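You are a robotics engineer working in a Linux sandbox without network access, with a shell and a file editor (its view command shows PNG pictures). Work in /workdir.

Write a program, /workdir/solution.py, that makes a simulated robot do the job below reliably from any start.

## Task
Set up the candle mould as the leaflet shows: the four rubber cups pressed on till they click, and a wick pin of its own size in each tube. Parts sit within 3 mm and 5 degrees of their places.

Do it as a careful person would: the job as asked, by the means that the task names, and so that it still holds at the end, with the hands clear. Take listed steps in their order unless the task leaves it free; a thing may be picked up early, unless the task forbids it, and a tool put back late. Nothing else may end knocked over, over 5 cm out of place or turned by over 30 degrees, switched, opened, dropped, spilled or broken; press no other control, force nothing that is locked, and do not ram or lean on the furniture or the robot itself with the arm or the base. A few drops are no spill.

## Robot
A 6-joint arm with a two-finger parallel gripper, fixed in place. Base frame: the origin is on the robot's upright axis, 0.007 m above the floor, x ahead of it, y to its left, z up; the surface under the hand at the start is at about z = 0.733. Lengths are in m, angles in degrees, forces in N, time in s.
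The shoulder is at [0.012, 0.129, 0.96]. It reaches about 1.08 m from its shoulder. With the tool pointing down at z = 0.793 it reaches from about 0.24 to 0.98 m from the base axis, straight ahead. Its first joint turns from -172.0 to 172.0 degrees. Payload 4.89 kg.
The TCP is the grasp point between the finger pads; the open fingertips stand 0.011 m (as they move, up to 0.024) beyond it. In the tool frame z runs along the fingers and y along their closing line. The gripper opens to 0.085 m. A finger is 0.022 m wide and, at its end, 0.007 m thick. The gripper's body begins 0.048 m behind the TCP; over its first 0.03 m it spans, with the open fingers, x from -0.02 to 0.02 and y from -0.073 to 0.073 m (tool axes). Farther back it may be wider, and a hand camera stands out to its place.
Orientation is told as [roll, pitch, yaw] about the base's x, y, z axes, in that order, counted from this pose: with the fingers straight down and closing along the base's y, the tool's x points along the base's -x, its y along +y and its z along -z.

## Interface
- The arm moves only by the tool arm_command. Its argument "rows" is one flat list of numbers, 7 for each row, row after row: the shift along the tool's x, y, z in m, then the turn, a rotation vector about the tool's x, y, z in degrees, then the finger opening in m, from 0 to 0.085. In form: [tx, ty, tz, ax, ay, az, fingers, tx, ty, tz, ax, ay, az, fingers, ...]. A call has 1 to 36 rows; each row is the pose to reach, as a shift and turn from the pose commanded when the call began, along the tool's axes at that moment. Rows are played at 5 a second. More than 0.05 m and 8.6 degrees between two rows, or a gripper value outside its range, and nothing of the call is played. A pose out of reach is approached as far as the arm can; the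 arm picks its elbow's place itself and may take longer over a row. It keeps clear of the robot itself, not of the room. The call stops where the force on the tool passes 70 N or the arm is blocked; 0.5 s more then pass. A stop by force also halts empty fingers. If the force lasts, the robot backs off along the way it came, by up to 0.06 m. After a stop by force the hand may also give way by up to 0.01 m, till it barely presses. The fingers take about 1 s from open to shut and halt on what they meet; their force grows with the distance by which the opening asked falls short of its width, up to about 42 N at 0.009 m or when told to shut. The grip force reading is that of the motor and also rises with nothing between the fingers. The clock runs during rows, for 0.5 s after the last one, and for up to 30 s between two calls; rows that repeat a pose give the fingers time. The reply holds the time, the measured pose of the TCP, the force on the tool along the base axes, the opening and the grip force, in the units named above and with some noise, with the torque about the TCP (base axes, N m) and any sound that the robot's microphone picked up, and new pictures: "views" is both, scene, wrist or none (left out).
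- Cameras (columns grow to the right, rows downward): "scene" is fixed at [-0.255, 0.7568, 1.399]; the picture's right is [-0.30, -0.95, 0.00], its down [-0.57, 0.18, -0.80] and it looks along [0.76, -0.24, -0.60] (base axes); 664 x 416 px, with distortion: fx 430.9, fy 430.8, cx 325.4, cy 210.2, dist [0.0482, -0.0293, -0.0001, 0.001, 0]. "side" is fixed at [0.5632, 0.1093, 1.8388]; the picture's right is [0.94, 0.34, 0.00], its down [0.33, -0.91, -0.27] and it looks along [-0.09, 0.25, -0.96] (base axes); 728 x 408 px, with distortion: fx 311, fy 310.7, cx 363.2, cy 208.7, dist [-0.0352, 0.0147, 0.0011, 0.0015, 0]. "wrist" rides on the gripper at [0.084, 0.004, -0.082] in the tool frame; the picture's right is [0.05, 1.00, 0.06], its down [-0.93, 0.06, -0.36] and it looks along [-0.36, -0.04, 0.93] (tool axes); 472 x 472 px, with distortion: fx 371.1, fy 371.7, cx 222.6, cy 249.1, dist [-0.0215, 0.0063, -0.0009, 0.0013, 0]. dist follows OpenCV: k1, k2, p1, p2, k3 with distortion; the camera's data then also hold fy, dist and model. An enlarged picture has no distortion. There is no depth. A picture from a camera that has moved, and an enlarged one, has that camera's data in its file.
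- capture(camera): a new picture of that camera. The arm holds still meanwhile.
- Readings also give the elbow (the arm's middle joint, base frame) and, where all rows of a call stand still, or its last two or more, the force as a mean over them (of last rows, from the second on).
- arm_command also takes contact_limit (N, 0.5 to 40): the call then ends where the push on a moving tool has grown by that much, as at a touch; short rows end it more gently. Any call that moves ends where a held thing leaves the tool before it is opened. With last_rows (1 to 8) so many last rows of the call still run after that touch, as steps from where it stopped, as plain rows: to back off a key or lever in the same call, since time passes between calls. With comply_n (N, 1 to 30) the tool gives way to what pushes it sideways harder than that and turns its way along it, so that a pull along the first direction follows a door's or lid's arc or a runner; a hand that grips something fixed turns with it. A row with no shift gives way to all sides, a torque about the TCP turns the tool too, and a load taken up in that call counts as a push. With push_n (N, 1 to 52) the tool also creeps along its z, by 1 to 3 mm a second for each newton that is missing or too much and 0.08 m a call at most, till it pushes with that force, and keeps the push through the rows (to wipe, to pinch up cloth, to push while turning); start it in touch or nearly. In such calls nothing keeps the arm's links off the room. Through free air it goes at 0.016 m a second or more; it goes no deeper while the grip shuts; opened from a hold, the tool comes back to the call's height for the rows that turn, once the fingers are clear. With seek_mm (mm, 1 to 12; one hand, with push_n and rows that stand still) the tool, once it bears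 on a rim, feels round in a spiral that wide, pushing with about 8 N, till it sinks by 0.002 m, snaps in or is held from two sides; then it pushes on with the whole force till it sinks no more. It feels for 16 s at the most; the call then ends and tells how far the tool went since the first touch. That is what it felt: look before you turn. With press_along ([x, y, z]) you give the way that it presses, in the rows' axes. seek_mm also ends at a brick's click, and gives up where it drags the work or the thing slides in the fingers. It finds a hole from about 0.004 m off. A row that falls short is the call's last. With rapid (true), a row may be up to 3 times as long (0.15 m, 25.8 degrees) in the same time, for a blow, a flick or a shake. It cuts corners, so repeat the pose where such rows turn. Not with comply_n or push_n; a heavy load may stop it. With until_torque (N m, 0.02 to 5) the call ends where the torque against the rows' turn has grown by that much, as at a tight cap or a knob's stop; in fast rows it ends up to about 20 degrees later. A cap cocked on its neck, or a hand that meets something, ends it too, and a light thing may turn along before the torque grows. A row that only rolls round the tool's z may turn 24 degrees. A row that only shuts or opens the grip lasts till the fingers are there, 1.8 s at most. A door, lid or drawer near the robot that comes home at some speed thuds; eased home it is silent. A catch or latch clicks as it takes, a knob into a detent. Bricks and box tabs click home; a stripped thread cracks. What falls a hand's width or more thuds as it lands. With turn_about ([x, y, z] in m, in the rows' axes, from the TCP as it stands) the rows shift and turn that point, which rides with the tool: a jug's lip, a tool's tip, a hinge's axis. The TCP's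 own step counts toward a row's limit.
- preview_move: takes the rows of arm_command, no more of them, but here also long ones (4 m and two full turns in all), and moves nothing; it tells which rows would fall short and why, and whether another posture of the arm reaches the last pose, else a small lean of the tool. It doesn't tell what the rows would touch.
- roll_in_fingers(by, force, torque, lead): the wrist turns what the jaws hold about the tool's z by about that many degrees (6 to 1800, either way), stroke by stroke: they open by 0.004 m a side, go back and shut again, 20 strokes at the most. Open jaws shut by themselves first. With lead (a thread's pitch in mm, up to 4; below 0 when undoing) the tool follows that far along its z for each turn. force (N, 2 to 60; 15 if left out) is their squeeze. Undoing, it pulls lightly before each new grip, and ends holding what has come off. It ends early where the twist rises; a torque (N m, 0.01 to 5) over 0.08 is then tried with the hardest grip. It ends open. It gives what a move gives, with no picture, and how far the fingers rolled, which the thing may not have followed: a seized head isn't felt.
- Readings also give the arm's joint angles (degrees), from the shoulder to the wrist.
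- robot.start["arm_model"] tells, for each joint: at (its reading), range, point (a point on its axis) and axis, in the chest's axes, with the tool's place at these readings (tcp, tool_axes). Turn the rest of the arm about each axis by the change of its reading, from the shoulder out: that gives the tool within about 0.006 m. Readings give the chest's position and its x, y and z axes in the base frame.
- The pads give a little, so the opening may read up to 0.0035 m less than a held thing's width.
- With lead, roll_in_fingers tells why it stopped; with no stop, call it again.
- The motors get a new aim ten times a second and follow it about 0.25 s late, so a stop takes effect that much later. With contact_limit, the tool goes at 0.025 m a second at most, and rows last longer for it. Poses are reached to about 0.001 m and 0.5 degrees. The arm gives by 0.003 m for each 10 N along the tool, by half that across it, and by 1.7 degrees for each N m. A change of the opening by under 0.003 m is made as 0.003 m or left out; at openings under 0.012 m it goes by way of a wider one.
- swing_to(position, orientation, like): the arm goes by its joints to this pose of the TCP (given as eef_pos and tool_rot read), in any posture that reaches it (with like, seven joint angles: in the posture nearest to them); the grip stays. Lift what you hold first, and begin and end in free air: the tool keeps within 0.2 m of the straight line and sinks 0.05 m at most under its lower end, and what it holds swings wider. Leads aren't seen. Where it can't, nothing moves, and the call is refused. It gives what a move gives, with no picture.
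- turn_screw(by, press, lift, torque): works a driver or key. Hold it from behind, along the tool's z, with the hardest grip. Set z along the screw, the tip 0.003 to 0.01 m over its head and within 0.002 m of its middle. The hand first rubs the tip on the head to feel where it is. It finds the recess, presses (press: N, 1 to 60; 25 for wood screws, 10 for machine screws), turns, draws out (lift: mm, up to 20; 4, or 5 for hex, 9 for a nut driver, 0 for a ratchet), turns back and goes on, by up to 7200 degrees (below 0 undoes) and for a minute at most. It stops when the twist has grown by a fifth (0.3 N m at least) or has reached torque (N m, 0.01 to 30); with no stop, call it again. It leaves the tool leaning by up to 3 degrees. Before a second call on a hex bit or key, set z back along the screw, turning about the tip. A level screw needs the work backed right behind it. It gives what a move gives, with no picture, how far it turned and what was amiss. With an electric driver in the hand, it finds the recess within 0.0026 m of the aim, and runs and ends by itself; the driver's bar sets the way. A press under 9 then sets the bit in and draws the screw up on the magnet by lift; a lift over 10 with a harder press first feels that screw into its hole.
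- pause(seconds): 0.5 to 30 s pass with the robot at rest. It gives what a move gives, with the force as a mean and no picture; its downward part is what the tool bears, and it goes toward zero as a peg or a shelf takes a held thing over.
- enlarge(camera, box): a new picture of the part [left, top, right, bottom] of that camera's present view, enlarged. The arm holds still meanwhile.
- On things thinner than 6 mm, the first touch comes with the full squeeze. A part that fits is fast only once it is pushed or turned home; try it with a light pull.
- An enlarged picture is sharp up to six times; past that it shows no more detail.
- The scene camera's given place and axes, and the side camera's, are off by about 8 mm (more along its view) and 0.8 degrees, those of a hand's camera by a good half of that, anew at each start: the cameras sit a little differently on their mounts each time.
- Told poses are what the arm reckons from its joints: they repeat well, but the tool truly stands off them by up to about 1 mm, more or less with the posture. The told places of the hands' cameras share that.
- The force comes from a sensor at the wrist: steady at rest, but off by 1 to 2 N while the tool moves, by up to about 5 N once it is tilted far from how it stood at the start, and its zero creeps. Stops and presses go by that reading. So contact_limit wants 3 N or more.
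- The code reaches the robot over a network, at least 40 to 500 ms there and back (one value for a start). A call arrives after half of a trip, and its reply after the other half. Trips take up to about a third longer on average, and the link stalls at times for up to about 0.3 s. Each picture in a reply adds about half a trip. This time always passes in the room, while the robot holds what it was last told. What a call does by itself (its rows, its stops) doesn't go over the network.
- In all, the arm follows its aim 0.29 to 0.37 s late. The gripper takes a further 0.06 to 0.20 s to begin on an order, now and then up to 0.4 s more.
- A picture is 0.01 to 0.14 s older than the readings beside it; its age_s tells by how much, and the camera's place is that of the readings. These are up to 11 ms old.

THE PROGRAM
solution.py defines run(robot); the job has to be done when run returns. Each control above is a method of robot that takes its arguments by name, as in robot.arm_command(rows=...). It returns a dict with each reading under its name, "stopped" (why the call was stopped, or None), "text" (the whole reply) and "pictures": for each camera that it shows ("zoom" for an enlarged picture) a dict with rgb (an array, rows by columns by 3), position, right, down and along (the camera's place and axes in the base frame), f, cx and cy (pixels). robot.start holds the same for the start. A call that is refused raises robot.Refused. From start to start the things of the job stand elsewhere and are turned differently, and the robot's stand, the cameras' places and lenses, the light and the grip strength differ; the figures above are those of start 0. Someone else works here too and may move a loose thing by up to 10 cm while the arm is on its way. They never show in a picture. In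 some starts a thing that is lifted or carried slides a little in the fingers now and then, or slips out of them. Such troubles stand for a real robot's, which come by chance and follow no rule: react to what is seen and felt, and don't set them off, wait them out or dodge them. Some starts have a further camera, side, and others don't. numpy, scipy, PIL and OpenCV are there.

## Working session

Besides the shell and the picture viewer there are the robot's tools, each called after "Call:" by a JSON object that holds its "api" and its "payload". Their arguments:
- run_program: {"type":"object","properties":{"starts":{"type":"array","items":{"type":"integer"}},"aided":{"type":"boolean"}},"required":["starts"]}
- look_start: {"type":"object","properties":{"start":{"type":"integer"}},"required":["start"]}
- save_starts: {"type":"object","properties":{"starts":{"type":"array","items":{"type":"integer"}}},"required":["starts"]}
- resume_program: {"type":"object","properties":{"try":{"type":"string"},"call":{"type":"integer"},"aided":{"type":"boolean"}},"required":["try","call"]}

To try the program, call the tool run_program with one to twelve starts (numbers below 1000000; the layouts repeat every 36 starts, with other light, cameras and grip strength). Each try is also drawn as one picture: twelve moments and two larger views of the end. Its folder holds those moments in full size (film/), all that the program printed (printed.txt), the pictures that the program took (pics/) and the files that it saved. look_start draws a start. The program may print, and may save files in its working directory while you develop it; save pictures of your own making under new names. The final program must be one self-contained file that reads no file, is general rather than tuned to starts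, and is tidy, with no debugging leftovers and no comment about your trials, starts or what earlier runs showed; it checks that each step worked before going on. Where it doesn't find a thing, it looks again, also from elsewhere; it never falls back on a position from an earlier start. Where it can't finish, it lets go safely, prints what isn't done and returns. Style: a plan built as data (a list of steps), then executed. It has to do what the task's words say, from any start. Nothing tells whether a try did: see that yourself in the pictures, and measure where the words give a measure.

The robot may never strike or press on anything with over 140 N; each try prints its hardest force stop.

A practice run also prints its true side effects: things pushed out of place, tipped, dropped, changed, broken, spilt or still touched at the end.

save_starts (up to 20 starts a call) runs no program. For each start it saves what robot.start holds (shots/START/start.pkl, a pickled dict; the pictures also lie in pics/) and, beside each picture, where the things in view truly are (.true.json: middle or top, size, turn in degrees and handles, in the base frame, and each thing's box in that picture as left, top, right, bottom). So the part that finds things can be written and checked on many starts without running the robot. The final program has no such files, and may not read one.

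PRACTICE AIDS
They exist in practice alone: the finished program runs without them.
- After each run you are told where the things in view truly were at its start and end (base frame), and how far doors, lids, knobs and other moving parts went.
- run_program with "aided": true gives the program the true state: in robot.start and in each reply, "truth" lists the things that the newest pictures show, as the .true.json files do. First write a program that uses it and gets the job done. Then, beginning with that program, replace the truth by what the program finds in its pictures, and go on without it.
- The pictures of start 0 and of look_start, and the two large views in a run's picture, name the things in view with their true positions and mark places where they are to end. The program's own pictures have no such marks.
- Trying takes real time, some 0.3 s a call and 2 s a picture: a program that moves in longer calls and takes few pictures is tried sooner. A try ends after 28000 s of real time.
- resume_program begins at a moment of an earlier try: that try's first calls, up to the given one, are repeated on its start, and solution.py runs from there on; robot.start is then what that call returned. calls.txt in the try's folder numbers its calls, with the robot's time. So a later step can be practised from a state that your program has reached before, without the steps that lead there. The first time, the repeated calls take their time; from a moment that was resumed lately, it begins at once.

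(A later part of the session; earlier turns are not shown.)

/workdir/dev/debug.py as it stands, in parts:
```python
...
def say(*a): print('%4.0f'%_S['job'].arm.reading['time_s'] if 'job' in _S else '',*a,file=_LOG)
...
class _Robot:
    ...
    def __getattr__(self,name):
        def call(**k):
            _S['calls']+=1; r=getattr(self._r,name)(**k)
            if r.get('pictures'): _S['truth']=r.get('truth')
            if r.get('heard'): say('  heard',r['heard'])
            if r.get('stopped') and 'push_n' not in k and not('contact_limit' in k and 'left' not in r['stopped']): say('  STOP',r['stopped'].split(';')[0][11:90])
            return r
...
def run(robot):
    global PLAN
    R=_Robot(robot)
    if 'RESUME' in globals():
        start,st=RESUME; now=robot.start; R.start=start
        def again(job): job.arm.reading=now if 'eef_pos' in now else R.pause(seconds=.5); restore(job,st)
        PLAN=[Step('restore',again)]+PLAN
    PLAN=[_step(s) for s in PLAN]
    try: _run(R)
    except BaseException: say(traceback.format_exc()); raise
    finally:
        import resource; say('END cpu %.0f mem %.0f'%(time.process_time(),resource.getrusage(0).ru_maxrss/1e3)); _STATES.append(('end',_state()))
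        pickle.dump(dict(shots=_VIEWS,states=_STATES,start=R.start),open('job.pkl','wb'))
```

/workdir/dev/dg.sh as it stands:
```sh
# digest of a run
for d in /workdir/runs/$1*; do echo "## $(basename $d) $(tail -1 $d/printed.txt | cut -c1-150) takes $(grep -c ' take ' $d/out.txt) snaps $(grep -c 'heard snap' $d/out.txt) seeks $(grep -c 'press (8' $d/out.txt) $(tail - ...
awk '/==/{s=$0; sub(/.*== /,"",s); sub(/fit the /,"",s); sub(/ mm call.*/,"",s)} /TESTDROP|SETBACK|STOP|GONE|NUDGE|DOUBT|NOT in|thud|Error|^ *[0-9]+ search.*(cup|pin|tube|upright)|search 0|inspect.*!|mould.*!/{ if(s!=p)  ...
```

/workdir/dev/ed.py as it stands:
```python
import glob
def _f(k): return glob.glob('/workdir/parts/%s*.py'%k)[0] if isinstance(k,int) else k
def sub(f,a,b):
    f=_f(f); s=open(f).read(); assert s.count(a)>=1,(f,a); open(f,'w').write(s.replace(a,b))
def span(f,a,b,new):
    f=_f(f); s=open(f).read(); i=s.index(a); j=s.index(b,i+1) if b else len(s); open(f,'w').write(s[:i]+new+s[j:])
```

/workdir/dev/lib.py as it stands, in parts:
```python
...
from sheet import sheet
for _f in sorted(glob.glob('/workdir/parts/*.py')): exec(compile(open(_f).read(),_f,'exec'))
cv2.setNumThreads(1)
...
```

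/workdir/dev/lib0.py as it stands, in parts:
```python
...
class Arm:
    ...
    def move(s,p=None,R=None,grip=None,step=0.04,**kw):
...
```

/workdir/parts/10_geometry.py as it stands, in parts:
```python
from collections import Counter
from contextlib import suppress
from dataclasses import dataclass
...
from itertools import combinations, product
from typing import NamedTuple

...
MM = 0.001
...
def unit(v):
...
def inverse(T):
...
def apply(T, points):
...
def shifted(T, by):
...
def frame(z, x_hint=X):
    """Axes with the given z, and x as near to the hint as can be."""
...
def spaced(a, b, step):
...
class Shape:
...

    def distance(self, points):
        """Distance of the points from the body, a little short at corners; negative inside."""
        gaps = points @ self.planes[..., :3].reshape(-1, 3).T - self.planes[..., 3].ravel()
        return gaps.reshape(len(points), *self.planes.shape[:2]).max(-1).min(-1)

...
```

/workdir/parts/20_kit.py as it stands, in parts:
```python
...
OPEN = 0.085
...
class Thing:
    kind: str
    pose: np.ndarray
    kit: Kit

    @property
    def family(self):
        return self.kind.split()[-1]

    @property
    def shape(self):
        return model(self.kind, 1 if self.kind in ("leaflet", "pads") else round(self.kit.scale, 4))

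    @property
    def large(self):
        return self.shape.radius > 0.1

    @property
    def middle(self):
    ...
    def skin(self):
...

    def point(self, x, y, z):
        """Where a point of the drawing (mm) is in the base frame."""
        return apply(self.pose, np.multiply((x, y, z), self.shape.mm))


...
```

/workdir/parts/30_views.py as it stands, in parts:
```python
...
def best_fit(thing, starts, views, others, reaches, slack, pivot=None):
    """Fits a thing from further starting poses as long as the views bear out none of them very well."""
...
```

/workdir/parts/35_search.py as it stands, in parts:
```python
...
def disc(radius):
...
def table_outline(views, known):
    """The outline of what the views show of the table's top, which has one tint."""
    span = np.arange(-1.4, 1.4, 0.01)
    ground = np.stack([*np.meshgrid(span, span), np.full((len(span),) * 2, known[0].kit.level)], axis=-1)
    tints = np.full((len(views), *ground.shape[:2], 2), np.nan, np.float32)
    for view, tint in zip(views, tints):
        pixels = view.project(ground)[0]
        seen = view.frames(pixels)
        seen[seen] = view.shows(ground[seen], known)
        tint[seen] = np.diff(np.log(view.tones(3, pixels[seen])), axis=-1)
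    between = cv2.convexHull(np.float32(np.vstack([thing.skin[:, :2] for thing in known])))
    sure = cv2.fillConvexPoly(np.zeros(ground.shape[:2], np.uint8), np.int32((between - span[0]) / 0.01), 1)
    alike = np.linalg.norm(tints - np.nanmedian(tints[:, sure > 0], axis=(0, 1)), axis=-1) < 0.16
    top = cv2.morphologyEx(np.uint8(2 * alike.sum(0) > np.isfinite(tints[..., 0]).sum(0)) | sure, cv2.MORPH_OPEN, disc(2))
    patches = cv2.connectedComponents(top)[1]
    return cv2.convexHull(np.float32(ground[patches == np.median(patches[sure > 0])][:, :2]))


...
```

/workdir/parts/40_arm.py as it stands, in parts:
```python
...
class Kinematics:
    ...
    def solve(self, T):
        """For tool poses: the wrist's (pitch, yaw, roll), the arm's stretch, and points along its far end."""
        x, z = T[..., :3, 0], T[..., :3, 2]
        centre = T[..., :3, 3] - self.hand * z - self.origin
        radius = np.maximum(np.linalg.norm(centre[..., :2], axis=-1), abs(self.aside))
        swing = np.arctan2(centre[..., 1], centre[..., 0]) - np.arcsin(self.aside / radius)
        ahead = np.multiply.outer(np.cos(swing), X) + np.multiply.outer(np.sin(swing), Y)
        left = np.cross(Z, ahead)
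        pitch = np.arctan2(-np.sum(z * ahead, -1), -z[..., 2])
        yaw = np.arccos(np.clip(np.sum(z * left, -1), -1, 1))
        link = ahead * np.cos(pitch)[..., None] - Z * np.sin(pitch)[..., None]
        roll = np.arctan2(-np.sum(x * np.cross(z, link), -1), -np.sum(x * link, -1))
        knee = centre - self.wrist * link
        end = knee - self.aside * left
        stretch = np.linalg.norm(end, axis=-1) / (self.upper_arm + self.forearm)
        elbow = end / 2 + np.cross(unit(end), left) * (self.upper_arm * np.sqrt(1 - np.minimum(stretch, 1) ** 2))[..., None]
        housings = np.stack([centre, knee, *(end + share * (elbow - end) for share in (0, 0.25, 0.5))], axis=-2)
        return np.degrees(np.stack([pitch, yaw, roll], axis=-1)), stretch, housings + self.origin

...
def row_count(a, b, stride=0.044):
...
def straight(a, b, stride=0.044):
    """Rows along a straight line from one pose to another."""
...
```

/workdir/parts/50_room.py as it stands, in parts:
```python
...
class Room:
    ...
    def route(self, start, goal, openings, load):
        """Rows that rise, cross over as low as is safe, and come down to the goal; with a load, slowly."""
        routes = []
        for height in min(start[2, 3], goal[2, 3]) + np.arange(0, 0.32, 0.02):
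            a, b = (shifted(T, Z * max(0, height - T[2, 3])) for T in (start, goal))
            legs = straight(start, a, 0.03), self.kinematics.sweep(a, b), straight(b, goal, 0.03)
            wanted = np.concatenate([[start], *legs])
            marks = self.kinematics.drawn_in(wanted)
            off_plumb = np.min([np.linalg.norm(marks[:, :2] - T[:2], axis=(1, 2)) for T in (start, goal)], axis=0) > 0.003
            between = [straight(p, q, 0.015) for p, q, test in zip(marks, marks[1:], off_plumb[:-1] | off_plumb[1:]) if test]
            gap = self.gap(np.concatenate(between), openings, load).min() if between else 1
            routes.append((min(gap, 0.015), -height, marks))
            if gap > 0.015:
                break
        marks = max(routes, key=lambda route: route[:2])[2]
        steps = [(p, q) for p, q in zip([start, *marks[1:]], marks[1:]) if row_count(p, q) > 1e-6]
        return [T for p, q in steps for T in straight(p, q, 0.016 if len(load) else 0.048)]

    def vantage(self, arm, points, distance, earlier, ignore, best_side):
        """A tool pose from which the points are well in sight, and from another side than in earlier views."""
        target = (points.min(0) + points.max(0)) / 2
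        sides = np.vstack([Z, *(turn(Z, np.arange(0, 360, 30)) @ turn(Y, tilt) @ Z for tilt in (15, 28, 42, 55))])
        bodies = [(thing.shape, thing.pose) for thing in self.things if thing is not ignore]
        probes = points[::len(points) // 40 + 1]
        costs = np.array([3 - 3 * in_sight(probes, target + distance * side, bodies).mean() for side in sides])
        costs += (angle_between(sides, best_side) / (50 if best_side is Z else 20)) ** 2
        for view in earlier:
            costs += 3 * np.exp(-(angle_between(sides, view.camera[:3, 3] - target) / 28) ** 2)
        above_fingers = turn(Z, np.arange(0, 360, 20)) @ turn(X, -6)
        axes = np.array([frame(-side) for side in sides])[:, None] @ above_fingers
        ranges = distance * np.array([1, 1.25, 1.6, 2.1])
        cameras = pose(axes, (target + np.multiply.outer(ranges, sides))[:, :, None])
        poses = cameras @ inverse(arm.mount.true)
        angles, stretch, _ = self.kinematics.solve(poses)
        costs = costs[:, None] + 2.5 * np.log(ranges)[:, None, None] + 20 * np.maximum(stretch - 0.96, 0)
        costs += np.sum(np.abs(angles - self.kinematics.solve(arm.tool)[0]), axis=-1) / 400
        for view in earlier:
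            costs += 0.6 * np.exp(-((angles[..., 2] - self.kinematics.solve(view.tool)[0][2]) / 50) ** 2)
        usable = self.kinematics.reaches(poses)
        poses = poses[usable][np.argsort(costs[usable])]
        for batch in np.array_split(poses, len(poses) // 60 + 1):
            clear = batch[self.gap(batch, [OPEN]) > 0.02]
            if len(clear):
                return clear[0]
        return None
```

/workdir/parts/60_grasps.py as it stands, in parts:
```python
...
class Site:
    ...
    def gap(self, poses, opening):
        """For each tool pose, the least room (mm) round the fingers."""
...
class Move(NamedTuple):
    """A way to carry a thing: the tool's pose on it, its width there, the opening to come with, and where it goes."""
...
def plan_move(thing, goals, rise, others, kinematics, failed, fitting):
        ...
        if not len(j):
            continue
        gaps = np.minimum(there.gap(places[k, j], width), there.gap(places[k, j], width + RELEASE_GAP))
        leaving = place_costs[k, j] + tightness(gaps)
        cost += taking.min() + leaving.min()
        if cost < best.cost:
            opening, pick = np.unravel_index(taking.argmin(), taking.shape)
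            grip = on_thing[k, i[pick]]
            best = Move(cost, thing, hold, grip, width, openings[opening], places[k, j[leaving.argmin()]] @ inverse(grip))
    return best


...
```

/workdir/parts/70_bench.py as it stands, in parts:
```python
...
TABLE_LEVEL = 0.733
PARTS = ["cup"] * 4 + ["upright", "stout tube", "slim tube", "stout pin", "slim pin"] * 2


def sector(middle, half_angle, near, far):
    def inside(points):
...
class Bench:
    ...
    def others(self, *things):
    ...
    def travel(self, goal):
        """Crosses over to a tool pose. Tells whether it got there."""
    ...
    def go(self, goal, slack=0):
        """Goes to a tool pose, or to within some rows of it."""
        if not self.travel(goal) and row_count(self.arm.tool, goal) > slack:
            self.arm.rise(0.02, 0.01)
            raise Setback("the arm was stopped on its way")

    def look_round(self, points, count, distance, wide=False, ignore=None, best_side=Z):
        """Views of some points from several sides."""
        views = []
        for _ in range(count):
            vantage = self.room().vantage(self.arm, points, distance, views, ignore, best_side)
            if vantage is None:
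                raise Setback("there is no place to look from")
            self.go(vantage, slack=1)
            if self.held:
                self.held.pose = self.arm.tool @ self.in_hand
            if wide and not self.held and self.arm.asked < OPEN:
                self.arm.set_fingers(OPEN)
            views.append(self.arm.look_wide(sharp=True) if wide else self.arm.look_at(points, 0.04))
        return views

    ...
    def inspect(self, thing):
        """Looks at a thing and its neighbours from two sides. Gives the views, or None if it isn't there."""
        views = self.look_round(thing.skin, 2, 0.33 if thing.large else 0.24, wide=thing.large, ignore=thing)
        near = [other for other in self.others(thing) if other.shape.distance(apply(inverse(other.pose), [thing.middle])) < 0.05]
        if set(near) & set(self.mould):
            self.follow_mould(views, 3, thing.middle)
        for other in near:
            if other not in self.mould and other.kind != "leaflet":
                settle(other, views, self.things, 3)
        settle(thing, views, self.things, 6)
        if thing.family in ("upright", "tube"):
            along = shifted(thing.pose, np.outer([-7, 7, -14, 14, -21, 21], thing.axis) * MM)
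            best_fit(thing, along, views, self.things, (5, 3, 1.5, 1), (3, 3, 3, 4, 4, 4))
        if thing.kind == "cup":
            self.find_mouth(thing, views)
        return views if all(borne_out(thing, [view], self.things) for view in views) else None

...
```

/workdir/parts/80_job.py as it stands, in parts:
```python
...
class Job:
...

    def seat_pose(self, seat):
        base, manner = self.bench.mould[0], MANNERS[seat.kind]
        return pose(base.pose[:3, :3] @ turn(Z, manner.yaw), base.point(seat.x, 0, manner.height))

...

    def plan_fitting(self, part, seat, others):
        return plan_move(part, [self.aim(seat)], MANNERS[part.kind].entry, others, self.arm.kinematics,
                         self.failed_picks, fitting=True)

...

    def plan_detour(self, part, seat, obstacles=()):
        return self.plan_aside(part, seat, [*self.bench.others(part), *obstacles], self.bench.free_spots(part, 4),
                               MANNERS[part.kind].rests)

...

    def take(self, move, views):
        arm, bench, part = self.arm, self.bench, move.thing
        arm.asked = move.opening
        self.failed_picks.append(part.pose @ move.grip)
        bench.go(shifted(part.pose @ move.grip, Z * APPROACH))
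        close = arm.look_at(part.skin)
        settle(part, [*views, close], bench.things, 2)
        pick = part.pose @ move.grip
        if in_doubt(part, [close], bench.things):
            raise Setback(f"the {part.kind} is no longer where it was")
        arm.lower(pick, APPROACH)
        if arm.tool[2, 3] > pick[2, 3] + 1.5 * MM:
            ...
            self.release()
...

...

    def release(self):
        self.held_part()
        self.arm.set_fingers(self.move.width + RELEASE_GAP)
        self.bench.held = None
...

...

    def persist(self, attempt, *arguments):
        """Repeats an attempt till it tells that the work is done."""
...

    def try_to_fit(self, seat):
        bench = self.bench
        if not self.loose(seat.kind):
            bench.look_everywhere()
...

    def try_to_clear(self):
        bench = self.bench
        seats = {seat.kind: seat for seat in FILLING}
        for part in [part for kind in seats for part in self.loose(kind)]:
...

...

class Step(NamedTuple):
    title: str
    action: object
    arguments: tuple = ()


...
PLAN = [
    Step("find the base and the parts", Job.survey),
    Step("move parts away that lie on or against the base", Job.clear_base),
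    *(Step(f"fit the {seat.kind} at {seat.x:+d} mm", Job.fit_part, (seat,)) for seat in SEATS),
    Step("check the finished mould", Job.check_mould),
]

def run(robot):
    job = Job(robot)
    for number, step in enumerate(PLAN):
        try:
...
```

```bash
cd /workdir && cp -r parts parts_bak5 && cat > /tmp/e1.py <<'EOF'
exec(open('dev/ed.py').read())
sub(10,'from collections import Counter\n','''"""Sets up the candle mould: cups, uprights, rail, tubes and wick pins, in the leaflet's order.

The wrist camera finds each thing by matching the edges of a drawing of it. The base's studs gauge
the kit's size, the table's height and the camera's mount. Each part is then looked at closely, taken,
put down and taken anew if it lies badly, lined up by eye, lowered by feel, and looked at again in its
seat. The steps are listed in PLAN, at the end of the file.
"""

from collections import Counter
''')
sub(35,'''    top = cv2.morphologyEx(np.uint8(2 * alike.sum(0) > np.isfinite(tints[..., 0]).sum(0)) | sure, cv2.MORPH_OPEN, disc(2))
''','''    mostly_alike = np.uint8(2 * alike.sum(0) > np.isfinite(tints[..., 0]).sum(0))
    top = cv2.morphologyEx(mostly_alike | sure, cv2.MORPH_OPEN, disc(2))
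''')
sub(40,'''        elbow = end / 2 + np.cross(unit(end), left) * (self.upper_arm * np.sqrt(1 - np.minimum(stretch, 1) ** 2))[..., None]
''','''        bend = self.upper_arm * np.sqrt(1 - np.minimum(stretch, 1) ** 2)
        elbow = end / 2 + np.cross(unit(end), left) * bend[..., None]
''')
sub(50,'''            off_plumb = np.min([np.linalg.norm(marks[:, :2] - T[:2], axis=(1, 2)) for T in (start, goal)], axis=0) > 0.003
            between = [straight(p, q, 0.015) for p, q, test in zip(marks, marks[1:], off_plumb[:-1] | off_plumb[1:]) if test]
''','''            plumb = np.any([np.linalg.norm(marks[:, :2] - T[:2], axis=(1, 2)) <= 0.003 for T in (start, goal)], axis=0)
            between = [straight(marks[k], marks[k + 1], 0.015) for k in np.flatnonzero(~plumb[:-1] | ~plumb[1:])]
''')
sub(60,'''            best = Move(cost, thing, hold, grip, width, openings[opening], places[k, j[leaving.argmin()]] @ inverse(grip))
''','''            goal = places[k, j[leaving.argmin()]] @ inverse(grip)
            best = Move(cost, thing, hold, grip, width, openings[opening], goal)
''')
sub(70,'''        near = [other for other in self.others(thing) if other.shape.distance(apply(inverse(other.pose), [thing.middle])) < 0.05]
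''','''        near = [other for other in self.others(thing) if other.distance([thing.middle]) < 0.05]
''')
sub(20,'''    def point(self, x, y, z):''','''    def distance(self, points):
        return self.shape.distance(apply(inverse(self.pose), points))

    def point(self, x, y, z):''')
sub(35,'''    return np.mean(b.shape.distance(apply(inverse(b.pose), a.skin[::3])) < -MM) > 0.12 or \\
        np.linalg.norm(a.middle - b.middle) < 0.008
''','''    return np.mean(b.distance(a.skin[::3]) < -MM) > 0.12 or np.linalg.norm(a.middle - b.middle) < 0.008
''')
sub(70,'''            along = shifted(thing.pose, np.outer([-7, 7, -14, 14, -21, 21], thing.axis) * MM)
            best_fit(thing, along, views, self.things, (5, 3, 1.5, 1), (3, 3, 3, 4, 4, 4))
''','''            starts = shifted(thing.pose, LOOKALIKES @ [thing.axis, np.cross(Z, thing.axis)])
            best_fit(thing, starts, views, self.things, (5, 3, 1.5, 1), (3, 3, 3, 4, 4, 4))
''')
sub(70,'''"stout pin", "slim pin"] * 2
''','''"stout pin", "slim pin"] * 2
# Shifts of a long part, along it and sideways, that leave many of its edges on edges or shadows.
LOOKALIKES = MM * np.array([(-7, 0), (7, 0), (0, -4), (0, 4), (-14, 0), (14, 0), (0, -9), (0, 9), (-21, 0), (21, 0)])
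''')
# docstrings
sub(80,'''    def seat_pose(self, seat):
''','''    def seat_pose(self, seat):
        """The pose of a part in its seat, by the base alone."""
''')
sub(80,'''    def plan_fitting(self, part, seat, others):
''','''    def plan_fitting(self, part, seat, others):
        """A way to take a part straight to its seat."""
''')
sub(80,'''    def plan_detour(self, part, seat, obstacles=()):
''','''    def plan_detour(self, part, seat, obstacles=()):
        """A way to put a part down in the open, where it can be taken better."""
''')
sub(80,'''    def take(self, move, views):
''','''    def take(self, move, views):
        """Takes a part after a last look from above it, lifts it, and sees that it has come along."""
''')
sub(80,'''    def release(self):
''','''    def release(self):
        """Opens the fingers a little and draws them straight up."""
''')
sub(80,'''    def try_to_fit(self, seat):
''','''    def try_to_fit(self, seat):
        """Looks at a part for the seat and does the next thing that it needs. Tells whether it sits there."""
''')
sub(80,'''    def try_to_clear(self):
''','''    def try_to_clear(self):
        """Moves one part away that is in the way of the frame. Tells whether there was none left to move."""
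''')
sub(80,'''    def persist(self, attempt, *arguments):''','''    # Attempts

    def persist(self, attempt, *arguments):''')
sub(80,'''class Step(NamedTuple):
    title: str
    action: object
''','''# ---------------------------------------------------------------- the plan

class Step(NamedTuple):
    title: str
    action: Callable
''')
sub(10,'from typing import NamedTuple','from typing import Callable, NamedTuple')
sub(80,'''def run(robot):
''','''def run(robot):
    """Carries out the plan, and tells what is left undone if a step fails for good."""
''')
import glob
fs=sorted(glob.glob('parts/*.py'))
for f in fs:
    s=open(f).read().strip('\n')
    open(f,'w').write(s+('\n' if f==fs[-1] else '\n\n\n'))
EOF
python /tmp/e1.py && cat parts/*.py > /tmp/final.py && awk 'length>120 {print FILENAME": "FNR": "length}' /tmp/final.py; python - <<'EOF'
import ast,re,collections
s=open('/tmp/final.py').read(); t=ast.parse(s)
names=set()
for n in ast.walk(t):
    if isinstance(n,(ast.FunctionDef,ast.ClassDef)): names.add(n.name)
    if isinstance(n,ast.Name) and isinstance(n.ctx,ast.Store): names.add(n.id)
    if isinstance(n,ast.Attribute) and isinstance(n.ctx,ast.Store): names.add(n.attr)
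    if isinstance(n,ast.alias): names.add(n.asname or n.name)
    if isinstance(n,ast.arg): names.add(n.arg)
print([n for n in names if len(re.findall(r'\b'+n+r'\b',s))<2])
# unused locals/args per function
for f in ast.walk(t):
    if isinstance(f,ast.FunctionDef):
        st={n.id for n in ast.walk(f) if isinstance(n,ast.Name) and isinstance(n.ctx,ast.Store)}|{a.arg for a in f.args.args}
        ld={n.id for n in ast.walk(f) if isinstance(n,ast.Name) and isinstance(n.ctx,ast.Load)}
        u=st-ld-{'_','self'}
        if u: print(f.name,u)
print(len(re.findall(r'\n\n\n\n',s)), len(s.splitlines()), len(s))
EOF
cat dev/t18.py | head -40
```

```text
['run']
0 2187 104977
# offline: play the plans through, on surveyed scenes; optional random falls
exec(open('dev/lib.py').read())
rng=np.random.default_rng(1)
def load_job(s):
    if s.isdigit() and int(s)<52:
        st,V,T=scene(s)
        class R: start=st; Refused=KeyError
        job=Job(R); b=job.bench; b.kit=T[0].kit; b.things=T; b.mould=[T[0]]; V=[v for n,v in V]
    else:
        D=jobrun(s); job=fakejob(D,D['states'][1][1]); b=job.bench; V=[]
        for d in D['shots'][:14]:
            v=View.__new__(View); v.__dict__.update(d,rgb=cv2.imdecode(d['jpg'],1),mount=job.arm.mount,_tones={}); V.append(v)
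    b.tabletop=table_outline(V,[t for t in b.things if t.large]); return job
if __name__=='__main__':
  for s in sys.argv[1].split(','):
    job=load_job(s); b=job.bench; out=[]; t0=time.time(); seats={q.kind:q for q in FILLING}; FALL=eval(sys.argv[2]) if len(sys.argv)>2 else {}
    for _ in range(0 if FALL else 2):
      for p in [p for k in seats for p in job.loose(k)]:
        if job.hinders(p,seats[p.kind]):
            m=job.plan_detour(p,seats[p.kind]); out.append('clear %s %s;'%(p.kind,mv(m)))
            if m.thing: p.pose=m.goal
    for seat in SEATS[:7 if FALL else 99]:
        if not job.loose(seat.kind): continue
        p=min(job.loose(seat.kind),key=lambda p:job.plan_fitting(p,seat,b.others(p)).cost); txt=[]; worst=0
        if seat.kind in FALL:
            for _ in range(500):
                u=rng.uniform(); spot=np.r_[(p.middle*u+b.mould[0].middle*(1-u))[:2]+rng.normal(0,.06,2),b.kit.level]
                q=p.at(turned(resting_poses(p,spot,rng.choice(FALL[seat.kind]))[0],turn(Z,rng.uniform(0,360)),spot))
                h=Relief(b.others(p),b.kit.level,.002).under(q.skin)
                if np.ptp(h)<.001 and cv2.pointPolygonTest(b.tabletop,tuple(spot[:2]),True)>.03: p.pose=shifted(q.pose,Z*(h[0]-b.kit.level)); break
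        for hop in range(5):
            d=job.plan_fitting(p,seat,b.others(p)); a=job.plan_detour(p,seat) if d.cost>1.5*REGRASP_COST else d; m=a if a.cost<d.cost else d
            txt.append('[%.0f]'%angle_between(p.axis,Z)+mv(m)); worst=max(worst,m.cost)
            if m is d: break
            p.pose=m.goal
        if worst>10 or len(txt)>2: out.append(seat.kind+' '+' '.join(txt)+';')
        p.pose=job.seat_pose(seat); job.fitted[seat]=p; b.mould.append(p)
    print(s,'%.0fs'%(time.time()-t0),*out,flush=True)
```

```bash
cd /workdir && grep -n "LOOKALIKES" parts/*.py && head -12 parts/10_geometry.py && cat parts/*.py dev/debug.py > solution.py && python -c "import ast;ast.parse(open('solution.py').read())" && timeout 300 python dev/t18.py 1,4 ; rm -f runs/*/pics/*; ls runs | tail -3
```

```text
parts/70_bench.py:14:LOOKALIKES = MM * np.array([(-7, 0), (7, 0), (0, -4), (0, 4), (-14, 0), (14, 0), (0, -9), (0, 9), (-21, 0), (21, 0)])
parts/70_bench.py:245:            starts = shifted(thing.pose, LOOKALIKES @ [thing.axis, np.cross(Z, thing.axis)])
"""Sets up the candle mould: cups, uprights, rail, tubes and wick pins, in the leaflet's order.

The wrist camera finds each thing by matching the edges of a drawing of it. The base's studs gauge
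the kit's size, the table's height and the camera's mount. Each part is then looked at closely, taken,
put down and taken anew if it lies badly, lined up by eye, lowered by feel, and looked at again in its
seat. The steps are listed in PLAN, at the end of the file.
"""

from collections import Counter
from contextlib import suppress
from dataclasses import dataclass
from functools import lru_cache
1 15s clear slim tube 9.9/h5/14>10/o10/to86;
4 32s stout tube [86]10.9/h4/34>34/o22/to86 [86]3.2/h0/46>40/o22/to0; slim tube [86]12.6/h5/14>10/o10/to86 [86]2.7/h0/36>50/o22/to0; slim pin [109]11.8/h3/9>47/o22/to75 [75]2.4/h0/25>50/o32/to0;
024_start71
024_start72
024_start73
```

Call:
{"api": "run_program", "payload": {"starts": [75,76,77,78]}}

```text
start 75: the program ran to its end; ended at 978 s after 525 calls; force stops 0; side effects: none; picture: runs/025_start75/film.png
truly, at the start (base frame, m): candle mould base middle [0.71, 0.504, 0.752], turned -152.0 degrees; oak upright middle [0.339, 0.779, 0.796], turned 131.0 degrees; oak upright middle [0.425, 0.681, 0.796], turned 131.0 degrees; holed rail middle [0.437, 0.778, 0.758], turned -49.0 degrees; slim pewter tube middle [0.726, 0.339, 0.755], turned -131.0 degrees; slim wick pin middle [0.784, 0.226, 0.775], turned 83.0 degrees; stout pewter tube middle [0.804, 0.054, 0.789], turned -124.0 degrees; stout wick pin middle [0.948, 0.26, 0.748], turned -18.0 degrees; stout pewter tube middle [0.852, 0.098, 0.789], turned -24.0 degrees; stout wick pin middle [0.785, 0.121, 0.748], turned 49.0 degrees; slim pewter tube middle [0.696, 0.171, 0.749], turned -136.0 degrees; slim wick pin middle [0.617, 0.276, 0.752], turned -34.0 degrees; rubber cup middle [0.253, 0.884, 0.745], turned -51.0 degrees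; rubber cup middle [0.361, 0.649, 0.752], turned -6.0 degrees; rubber cup middle [0.483, 0.619, 0.745], turned -140.0 degrees; rubber cup middle [0.4, 0.546, 0.745], turned 148.0 degrees
truly, at the end (base frame, m): candle mould base middle [0.711, 0.504, 0.752], turned -152.0 degrees; oak upright middle [0.812, 0.557, 0.8], turned 118.0 degrees; oak upright middle [0.611, 0.45, 0.8], turned 118.0 degrees; holed rail middle [0.712, 0.504, 0.838], turned 28.0 degrees; slim pewter tube middle [0.778, 0.539, 0.81], turned 125.0 degrees; slim wick pin middle [0.645, 0.468, 0.853], turned -101.0 degrees; stout pewter tube middle [0.688, 0.492, 0.81], turned 162.0 degrees; stout wick pin middle [0.689, 0.492, 0.853], turned 74.0 degrees; stout pewter tube middle [0.736, 0.516, 0.81], turned 23.0 degrees; stout wick pin middle [0.736, 0.516, 0.853], turned 21.0 degrees; slim pewter tube middle [0.645, 0.468, 0.81], turned 57.0 degrees; slim wick pin middle [0.778, 0.538, 0.853], turned 72.0 degrees; rubber cup middle [0.778, 0.539, 0.756], turned -166.0 degrees; rubber cup middle [0.645, 0.468, 0.756], turned 147.0 degrees; rubber cup middle [0.735, 0.517, 0.756], turned -76.0 degrees; rubber cup middle [0.687, 0.491, 0.756], turned -150.0 degrees
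The candle mould is set up.

start 76: the program ran to its end; ended at 1137 s after 604 calls; force stops 0; side effects: none; picture: runs/025_start76/film.png
truly, at the start (base frame, m): candle mould base middle [0.67, 0.439, 0.752], turned 22.0 degrees; oak upright middle [0.317, 0.731, 0.798], turned 137.0 degrees; oak upright middle [0.418, 0.638, 0.798], turned 137.0 degrees; holed rail middle [0.419, 0.741, 0.758], turned -43.0 degrees; slim pewter tube middle [0.682, 0.226, 0.749], turned 67.0 degrees; slim wick pin middle [0.707, 0.153, 0.751], turned 72.0 degrees; stout pewter tube middle [1.063, 0.32, 0.754], turned 119.0 degrees; stout wick pin middle [0.802, 0.106, 0.748], turned -150.0 degrees; stout pewter tube middle [0.985, 0.146, 0.791], turned 162.0 degrees; stout wick pin middle [0.932, 0.109, 0.757], turned 24.0 degrees; slim pewter tube middle [0.766, 0.318, 0.757], turned 33.0 degrees; slim wick pin middle [0.816, 0.252, 0.759], turned 65.0 degrees; rubber cup middle [0.157, 0.713, 0.744], turned -149.0 degrees; rubber cup middle [0.39, 0.544, 0.752], turned -124.0 degrees; rubber cup middle [0.441, 0.59, 0.752], turned 84.0 degrees; rubber cup middle [0.386, 0.686, 0.752], turned -163.0 degrees
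truly, at the end (base frame, m): candle mould base middle [0.67, 0.439, 0.752], turned 22.0 degrees; oak upright middle [0.781, 0.484, 0.802], turned 112.0 degrees; oak upright middle [0.558, 0.393, 0.802], turned 112.0 degrees; holed rail middle [0.669, 0.438, 0.843], turned 22.0 degrees; slim pewter tube middle [0.595, 0.408, 0.813], turned 26.0 degrees; slim wick pin middle [0.596, 0.408, 0.859], turned 24.0 degrees; stout pewter tube middle [0.696, 0.45, 0.813], turned 147.0 degrees; stout wick pin middle [0.643, 0.427, 0.859], turned 147.0 degrees; stout pewter tube middle [0.643, 0.427, 0.813], turned -44.0 degrees; stout wick pin middle [0.696, 0.449, 0.859], turned -154.0 degrees; slim pewter tube middle [0.743, 0.469, 0.813], turned 57.0 degrees; slim wick pin middle [0.742, 0.468, 0.859], turned -116.0 degrees; rubber cup middle [0.643, 0.428, 0.756], turned -109.0 degrees; rubber cup middle [0.596, 0.409, 0.756], turned 61.0 degrees; rubber cup middle [0.696, 0.45, 0.756], turned 159.0 degrees; rubber cup middle [0.744, 0.469, 0.756], turned 96.0 degrees
The candle mould is set up.

start 77: the program ran to its end; ended at 1136 s after 538 calls; force stops 0; side effects: none; picture: runs/025_start77/film.png
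truly, at the start (base frame, m): candle mould base middle [0.664, 0.475, 0.748], turned -150.0 degrees; oak upright middle [0.314, 0.732, 0.792], turned 137.0 degrees; oak upright middle [0.411, 0.642, 0.792], turned 137.0 degrees; holed rail middle [0.413, 0.741, 0.753], turned -43.0 degrees; slim pewter tube middle [0.726, 0.185, 0.746], turned 116.0 degrees; slim wick pin middle [0.66, 0.213, 0.747], turned -136.0 degrees; stout pewter tube middle [0.985, 0.281, 0.785], turned -108.0 degrees; stout wick pin middle [0.964, 0.137, 0.744], turned -119.0 degrees; stout pewter tube middle [1.013, 0.181, 0.785], turned -3.0 degrees; stout wick pin middle [0.796, 0.132, 0.744], turned -115.0 degrees; slim pewter tube middle [0.749, 0.358, 0.749], turned -157.0 degrees; slim wick pin middle [0.823, 0.213, 0.77], turned 2.0 degrees; rubber cup middle [0.39, 0.844, 0.74], turned 126.0 degrees; rubber cup middle [0.355, 0.558, 0.748], turned -5.0 degrees; rubber cup middle [0.351, 0.667, 0.748], turned 43.0 degrees; rubber cup middle [0.407, 0.552, 0.748], turned 15.0 degrees
truly, at the end (base frame, m): candle mould base middle [0.664, 0.475, 0.748], turned -150.0 degrees; oak upright middle [0.564, 0.417, 0.796], turned -60.0 degrees; oak upright middle [0.764, 0.533, 0.796], turned -60.0 degrees; holed rail middle [0.664, 0.474, 0.834], turned -150.0 degrees; slim pewter tube middle [0.598, 0.435, 0.806], turned 165.0 degrees; slim wick pin middle [0.598, 0.435, 0.85], turned 116.0 degrees; stout pewter tube middle [0.688, 0.488, 0.806], turned -77.0 degrees; stout wick pin middle [0.641, 0.461, 0.85], turned -171.0 degrees; stout pewter tube middle [0.641, 0.461, 0.806], turned 8.0 degrees; stout wick pin middle [0.688, 0.488, 0.85], turned -115.0 degrees; slim pewter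 tube middle [0.73, 0.512, 0.806], turned 140.0 degrees; slim wick pin middle [0.73, 0.512, 0.85], turned 176.0 degrees; rubber cup middle [0.598, 0.436, 0.751], turned 146.0 degrees; rubber cup middle [0.73, 0.513, 0.751], turned 164.0 degrees; rubber cup middle [0.64, 0.461, 0.751], turned -66.0 degrees; rubber cup middle [0.688, 0.489, 0.751], turned 109.0 degrees
The candle mould is set up.

start 78: the program ran to its end; ended at 950 s after 518 calls; force stops 0; side effects: none; picture: runs/025_start78/film.png
truly, at the start (base frame, m): candle mould base middle [0.616, 0.477, 0.76], turned -41.0 degrees; oak upright middle [0.311, 0.714, 0.805], turned 139.0 degrees; oak upright middle [0.411, 0.626, 0.805], turned 138.0 degrees; holed rail middle [0.41, 0.726, 0.766], turned -41.0 degrees; slim pewter tube middle [0.789, 0.266, 0.805], turned -143.0 degrees; slim wick pin middle [0.682, 0.237, 0.759], turned -25.0 degrees; stout pewter tube middle [1.026, 0.279, 0.798], turned -140.0 degrees; stout wick pin middle [0.911, 0.045, 0.756], turned -105.0 degrees; stout pewter tube middle [0.809, 0.116, 0.798], turned 5.0 degrees; stout wick pin middle [0.987, 0.132, 0.756], turned -45.0 degrees; slim pewter tube middle [0.756, 0.158, 0.757], turned -55.0 degrees; slim wick pin middle [0.676, 0.284, 0.759], turned -160.0 degrees; rubber cup middle [0.311, 0.645, 0.76], turned -52.0 degrees; rubber cup middle [0.409, 0.498, 0.752], turned 115.0 degrees; rubber cup middle [0.386, 0.672, 0.76], turned 176.0 degrees; rubber cup middle [0.261, 0.605, 0.753], turned -20.0 degrees
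truly, at the end (base frame, m): candle mould base middle [0.615, 0.477, 0.76], turned -41.0 degrees; oak upright middle [0.527, 0.553, 0.808], turned 49.0 degrees; oak upright middle [0.704, 0.402, 0.808], turned -131.0 degrees; holed rail middle [0.616, 0.477, 0.847], turned 140.0 degrees; slim pewter tube middle [0.557, 0.527, 0.819], turned -22.0 degrees; slim wick pin middle [0.674, 0.428, 0.863], turned -18.0 degrees; stout pewter tube middle [0.638, 0.459, 0.819], turned 105.0 degrees; stout wick pin middle [0.596, 0.495, 0.863], turned -4.0 degrees; stout pewter tube middle [0.596, 0.495, 0.819], turned -48.0 degrees; stout wick pin middle [0.638, 0.459, 0.863], turned -122.0 degrees; slim pewter tube middle [0.674, 0.428, 0.819], turned -127.0 degrees; slim wick pin middle [0.557, 0.528, 0.863], turned -124.0 degrees; rubber cup middle [0.557, 0.527, 0.764], turned 64.0 degrees; rubber cup middle [0.594, 0.495, 0.764], turned 25.0 degrees; rubber cup middle [0.674, 0.427, 0.764], turned 55.0 degrees; rubber cup middle [0.636, 0.459, 0.764], turned 151.0 degrees
The candle mould is set up.
```

```bash
cd /workdir && bash dev/dg.sh 025 20
```

```text
## 025_start75 The candle mould is set up. takes 17 snaps 4 seeks 3  978 END cpu 118 mem 601
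## 025_start76 The candle mould is set up. takes 21 snaps 4 seeks 1 1136 END cpu 144 mem 628
  -- cup at +81
 301   STOP short [-1.9 5.3 17.2][0.8 -1.5 0.1] [74.2, 56.3, 0.0, 54.0, 100.0, 131.9, -3.4] 
 307   STOP short [3.3 -5.1 82][-0.6 1.1 -0.4] [56.3, 45.5, 0.0, 60.5, 98.8, 97.4, 127.0] 
 308 SETBACK the arm was stopped on its way  call 174
  -- slim tube at +81
 761 inspect slim tube[0.604 0.573 0.745]/87 [-1.8 -1.5 -3.4] v104:0.61/200 v105:0.34/174! 
 777 search 1/1 9s v106-108 slim tube[0.603 0.573 0.748]/86:0.64
## 025_start77 The candle mould is set up. takes 18 snaps 4 seeks 0 1133 END cpu 113 mem 595
## 025_start78 The candle mould is set up. takes 17 snaps 4 seeks 2  949 END cpu 113 mem 611
```

View /workdir/runs/025_start78/film.png

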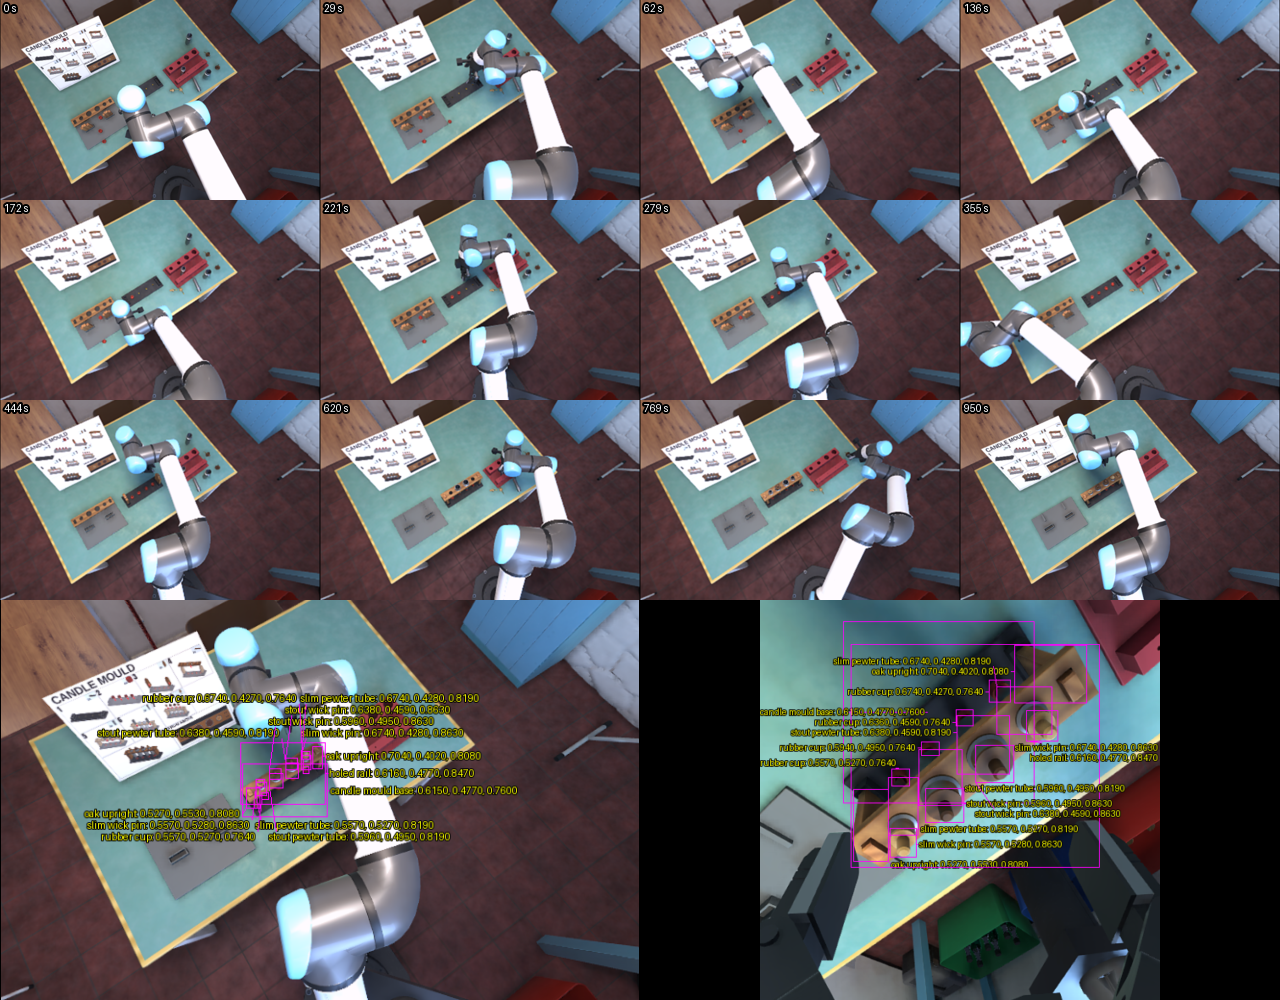

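```bash
cd /workdir && ls runs/025_start76; grep -n "" runs/025_start76/calls.txt | sed -n 166,178p | cut -c1-420; awk '$1>=280 && $1<=330' runs/025_start76/out.txt | cut -c1-200
```

```text
calls.txt
film
film.png
job.pkl
out.txt
pics
printed.txt
solution.py
166:166 289.2 s enlarge
167:167 292.9 s arm_command
168:168 293.0 s enlarge
169:169 296.7 s arm_command
170:170 296.8 s enlarge
171:171 301.3 s arm_command
172:172 301.4 s enlarge
173:173 307.1 s arm_command
174:174 308.4 s arm_command
175:175 310.7 s arm_command
176:176 310.8 s enlarge
177:177 314.8 s arm_command
178:178 314.9 s enlarge
 281   press (14,) [0.7 0.1 0] [-3.2, -2.2, 14.0] None
 281   heard snap
 283   press (26,) [-0.5 0.2 -1.4] [-7.1, -3.3, 26.8] None
 293   mould [-0.2 0.1 0.1] v40:0.78/196 
 293 inspect cup[0.696 0.449 0.756]/0 [0.1 0.3 0.4] v39:0.92/81 v40:0.89/107 
 293   in_place cup 29 [0.4 0.2 0.3][0 0 0]  
 293 == fit the cup at +81 mm call 168
 301   STOP short [-1.9 5.3 17.2][0.8 -1.5 0.1] [74.2, 56.3, 0.0, 54.0, 100.0, 131.9, -3.4] 
 301 inspect cup[0.387 0.685 0.752]/0 [0.2 -0.4 0] v41:0.90/81 v42:0.90/108 
 301 take cost 0.3 hold 0 tilt 10>10 open +14 call 172
 307   STOP short [3.3 -5.1 82][-0.6 1.1 -0.4] [56.3, 45.5, 0.0, 60.5, 98.8, 97.4, 127.0] 
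 308 SETBACK the arm was stopped on its way  call 174
 315 inspect cup[0.387 0.686 0.752]/0 [0.2 0.3 0.1] v43:0.90/81 v44:0.91/108 
 315 take cost 0.3 hold 0 tilt 10>10 open +14 call 178
 323   lower short 0.9 
 328   held [0 0] -0.0 w-5.0/13N v46:0.83/84 
```

```bash
cd /workdir && cp solution.py /tmp/sol_keep.py && cat > solution.py <<'EOF'
def run(robot):
    print(robot.start['text'][:900])
    r=robot.pause(seconds=1.0); print(r['text'][:500])
    r=robot.arm_command(rows=[0,0,0,0,0,0,0.012]*3); print(r['text'][:700])
EOF
```

```text
(no output)
```

Call:
{"api": "resume_program", "payload": {"try": "025_start76", "call": 171}}

```text
start 76: the program ran to its end; ended at 304 s after 2 calls; force stops 0; side effects: cm post0 is still touched; picture: runs/026_start76/film.png
truly, at the start (base frame, m): candle mould base middle [0.67, 0.439, 0.752], turned 22.0 degrees; oak upright middle [0.317, 0.731, 0.798], turned 137.0 degrees; oak upright middle [0.418, 0.638, 0.798], turned 137.0 degrees; holed rail middle [0.419, 0.741, 0.758], turned -43.0 degrees; slim pewter tube middle [0.682, 0.226, 0.749], turned 67.0 degrees; slim wick pin middle [0.707, 0.153, 0.751], turned 72.0 degrees; stout pewter tube middle [1.063, 0.32, 0.754], turned 119.0 degrees; stout wick pin middle [0.802, 0.106, 0.748], turned -150.0 degrees; stout pewter tube middle [0.985, 0.146, 0.791], turned 162.0 degrees; stout wick pin middle [0.932, 0.109, 0.757], turned 24.0 degrees; slim pewter tube middle [0.766, 0.318, 0.757], turned 33.0 degrees; slim wick pin middle [0.816, 0.252, 0.759], turned 65.0 degrees; rubber cup middle [0.157, 0.713, 0.744], turned -149.0 degrees; rubber cup middle [0.39, 0.544, 0.752], turned -124.0 degrees; rubber cup middle [0.441, 0.59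, 0.752], turned 84.0 degrees; rubber cup middle [0.386, 0.686, 0.752], turned -163.0 degrees
truly, at the end (base frame, m): candle mould base middle [0.67, 0.439, 0.752], turned 22.0 degrees; oak upright middle [0.32, 0.734, 0.798], turned 137.0 degrees; oak upright middle [0.418, 0.638, 0.798], turned 137.0 degrees; holed rail middle [0.42, 0.741, 0.758], turned -43.0 degrees; slim pewter tube middle [0.682, 0.226, 0.749], turned 67.0 degrees; slim wick pin middle [0.707, 0.153, 0.751], turned 72.0 degrees; stout pewter tube middle [1.063, 0.32, 0.754], turned 119.0 degrees; stout wick pin middle [0.802, 0.106, 0.748], turned -150.0 degrees; stout pewter tube middle [0.985, 0.146, 0.791], turned 162.0 degrees; stout wick pin middle [0.932, 0.109, 0.757], turned 24.0 degrees; slim pewter tube middle [0.766, 0.318, 0.757], turned 33.0 degrees; slim wick pin middle [0.816, 0.252, 0.759], turned 65.0 degrees; rubber cup middle [0.643, 0.428, 0.756], turned -109.0 degrees; rubber cup middle [0.596, 0.409, 0.756], turned 61.0 degrees; rubber cup middle [0.696, 0.45, 0.756], turned 159.0 degrees; rubber cup middle [0.387, 0.685, 0.752], turned -163.0 degrees
time_s: 301.3
eef_pos: [0.3002, 0.7498, 0.8658]
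tool_rot: [-41.4, 12.5, 76.8]
force: [-5.6, 10.2, 32.6]
wrist_torque: [-0.45, -0.39, -0.34]
grip_width: 0.0152
gripper_force: 12.1
joint angles: [74.2, 56.3, 0.0, 54.0, 100.0, 131.9, -3.4]
elbow: [0.149, 0.342, 1.1959]
joints allow a turn about the tool's z of: [180.0, -170.0]
chest position: [-0.0004, -0.0006, 0.96]
chest axes: [[1.0, 0.0, 0.0005], [0.0, 1.0, 0.0006], [-0.0005, -0.0006, 1.0]]
time_s: 302.9
eef_pos: [0.3004, 0.7498, 0.8658]
tool_rot: [-41.4, 12.5, 76.8]
force: [-5.6, 9.8, 32.5]
mean force: [-5.41, 9.87, 32.5]
wrist_torque: [-0.44, -0.42, -0.31]
grip_width: 0.0152
gripper_force: 12.3
joint angles: [74.2, 56.3, 0.0, 54.0, 100.0, 131.9, -3.4]
elbow: [0.149, 0.342, 1.1959]
chest position: [-0.0004, -0.0006, 0.96]
chest axes: [[1.0, 0.0, 0.0005], [0.0, 1.0, 0.0007], [-0.0005, -0.0007, 1.0]]
time_s: 304.2
eef_pos: [0.3001, 0.7494, 0.8658]
tool_rot: [-41.5, 12.5, 76.8]
force: [-4.2, 9.2, 32.7]
mean force: [-4.35, 9.36, 32.44]
wrist_torque: [-0.39, -0.44, -0.3]
grip_width: 0.0152
gripper_force: 12.1
joint angles: [74.2, 56.2, 0.0, 54.1, 100.0, 132.0, -3.3]
elbow: [0.149, 0.342, 1.1959]
joints allow a turn about the tool's z of: [180.0, -170.0]
chest position: [-0.0004, -0.0006, 0.96]
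chest axes: [[1.0, 0.0, 0.0005], [0.0, 1.0, 0.0007], [-0.0005, -0.0007, 1.0]]
```

```bash
cd /workdir && cat > /tmp/e2.py <<'EOF'
exec(open('dev/ed.py').read())
sub(50,'self.gap(batch, [OPEN]) > 0.02','self.gap(batch, spaced(arm.opening, OPEN, 0.04)) > 0.02')
sub(70,'''        """Goes to a tool pose, or to within some rows of it."""
        if not self.travel(goal) and row_count(self.arm.tool, goal) > slack:
''','''        """Goes to a tool pose in free air, or to within some rows of it."""
        if not (self.travel(goal) or row_count(self.arm.tool, goal) <= slack) or self.arm.bearing_on_something:
''')
sub(70,'''            if self.held:
                self.held.pose = self.arm.tool @ self.in_hand
            if wide and not self.held and self.arm.asked < OPEN:
''','''            if wide and self.arm.asked < OPEN:
''')
sub(70,'bearing_on_something','touching')
sub(40,'''    @property
    def gripping(self):''','''    @property
    def touching(self):
        return np.linalg.norm(self.force) > 12

    @property
    def gripping(self):''')
sub('dev/debug.py','''            if r.get('heard')''','''            if name=='arm_command' and 'push_n' not in k and 'contact_limit' not in k and any(k['rows'][-7:-1]):
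                _S['fmax']=max(_S.get('fmax',0),np.linalg.norm(r['force']))
                if np.linalg.norm(r['force'])>7: say('  FORCE',r['force'],r['tool_rot'],'call',_S['calls'])
            if r.get('heard')''')
sub('dev/debug.py',"say('END cpu %.0f mem %.0f'%(time.process_time(),","say('END fmax %.1f cpu %.0f mem %.0f'%(_S.get('fmax',0),time.process_time(),")
sub('dev/dg.sh','TESTDROP|','TESTDROP|FORCE|')
EOF
python /tmp/e2.py && cat parts/*.py dev/debug.py > solution.py && python - <<'EOF'
exec(open('/workdir/solution.py').read().split('# ---- dev logging')[0])
print(spaced(0.0853,OPEN,0.04),spaced(0.012,OPEN,0.04),spaced(0.085,OPEN,0.04))
EOF
grep -c "STOP short" runs/02[0-5]*/out.txt | grep -v ":0"; grep -h "STOP short" runs/02[0-4]*/out.txt | cut -c1-150
```

```text
[0.0853 0.085 ] [0.012  0.0485 0.085 ] [0.085 0.085]
runs/020_start61/out.txt:2
runs/021_start63/out.txt:1
runs/021_start64/out.txt:1
runs/025_start76/out.txt:2
 885   STOP short [19.8 40.8 -105.6][-19.7 10 -2.9] [64.0, -16.4, 0.0, 131.4, 107.6, 72.2, 135.2] 
1063   STOP short [5.7 22.9 -0.4][-10.2 1.8 10.1] [123.3, 7.1, 0.0, 102.7, 85.0, 114.7, 36.5] 
1914   STOP short [2.7 -3.7 0.5][1.8 0.3 -1.6] [50.5, 39.0, 0.0, 82.5, 112.7, 146.2, -120.5] 
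2088   STOP short [3.2 -0.4 -0.4][0.2 0.7 -1] [99.8, 47.7, 0.0, 70.0, 114.6, 146.9, -105.0] 
```

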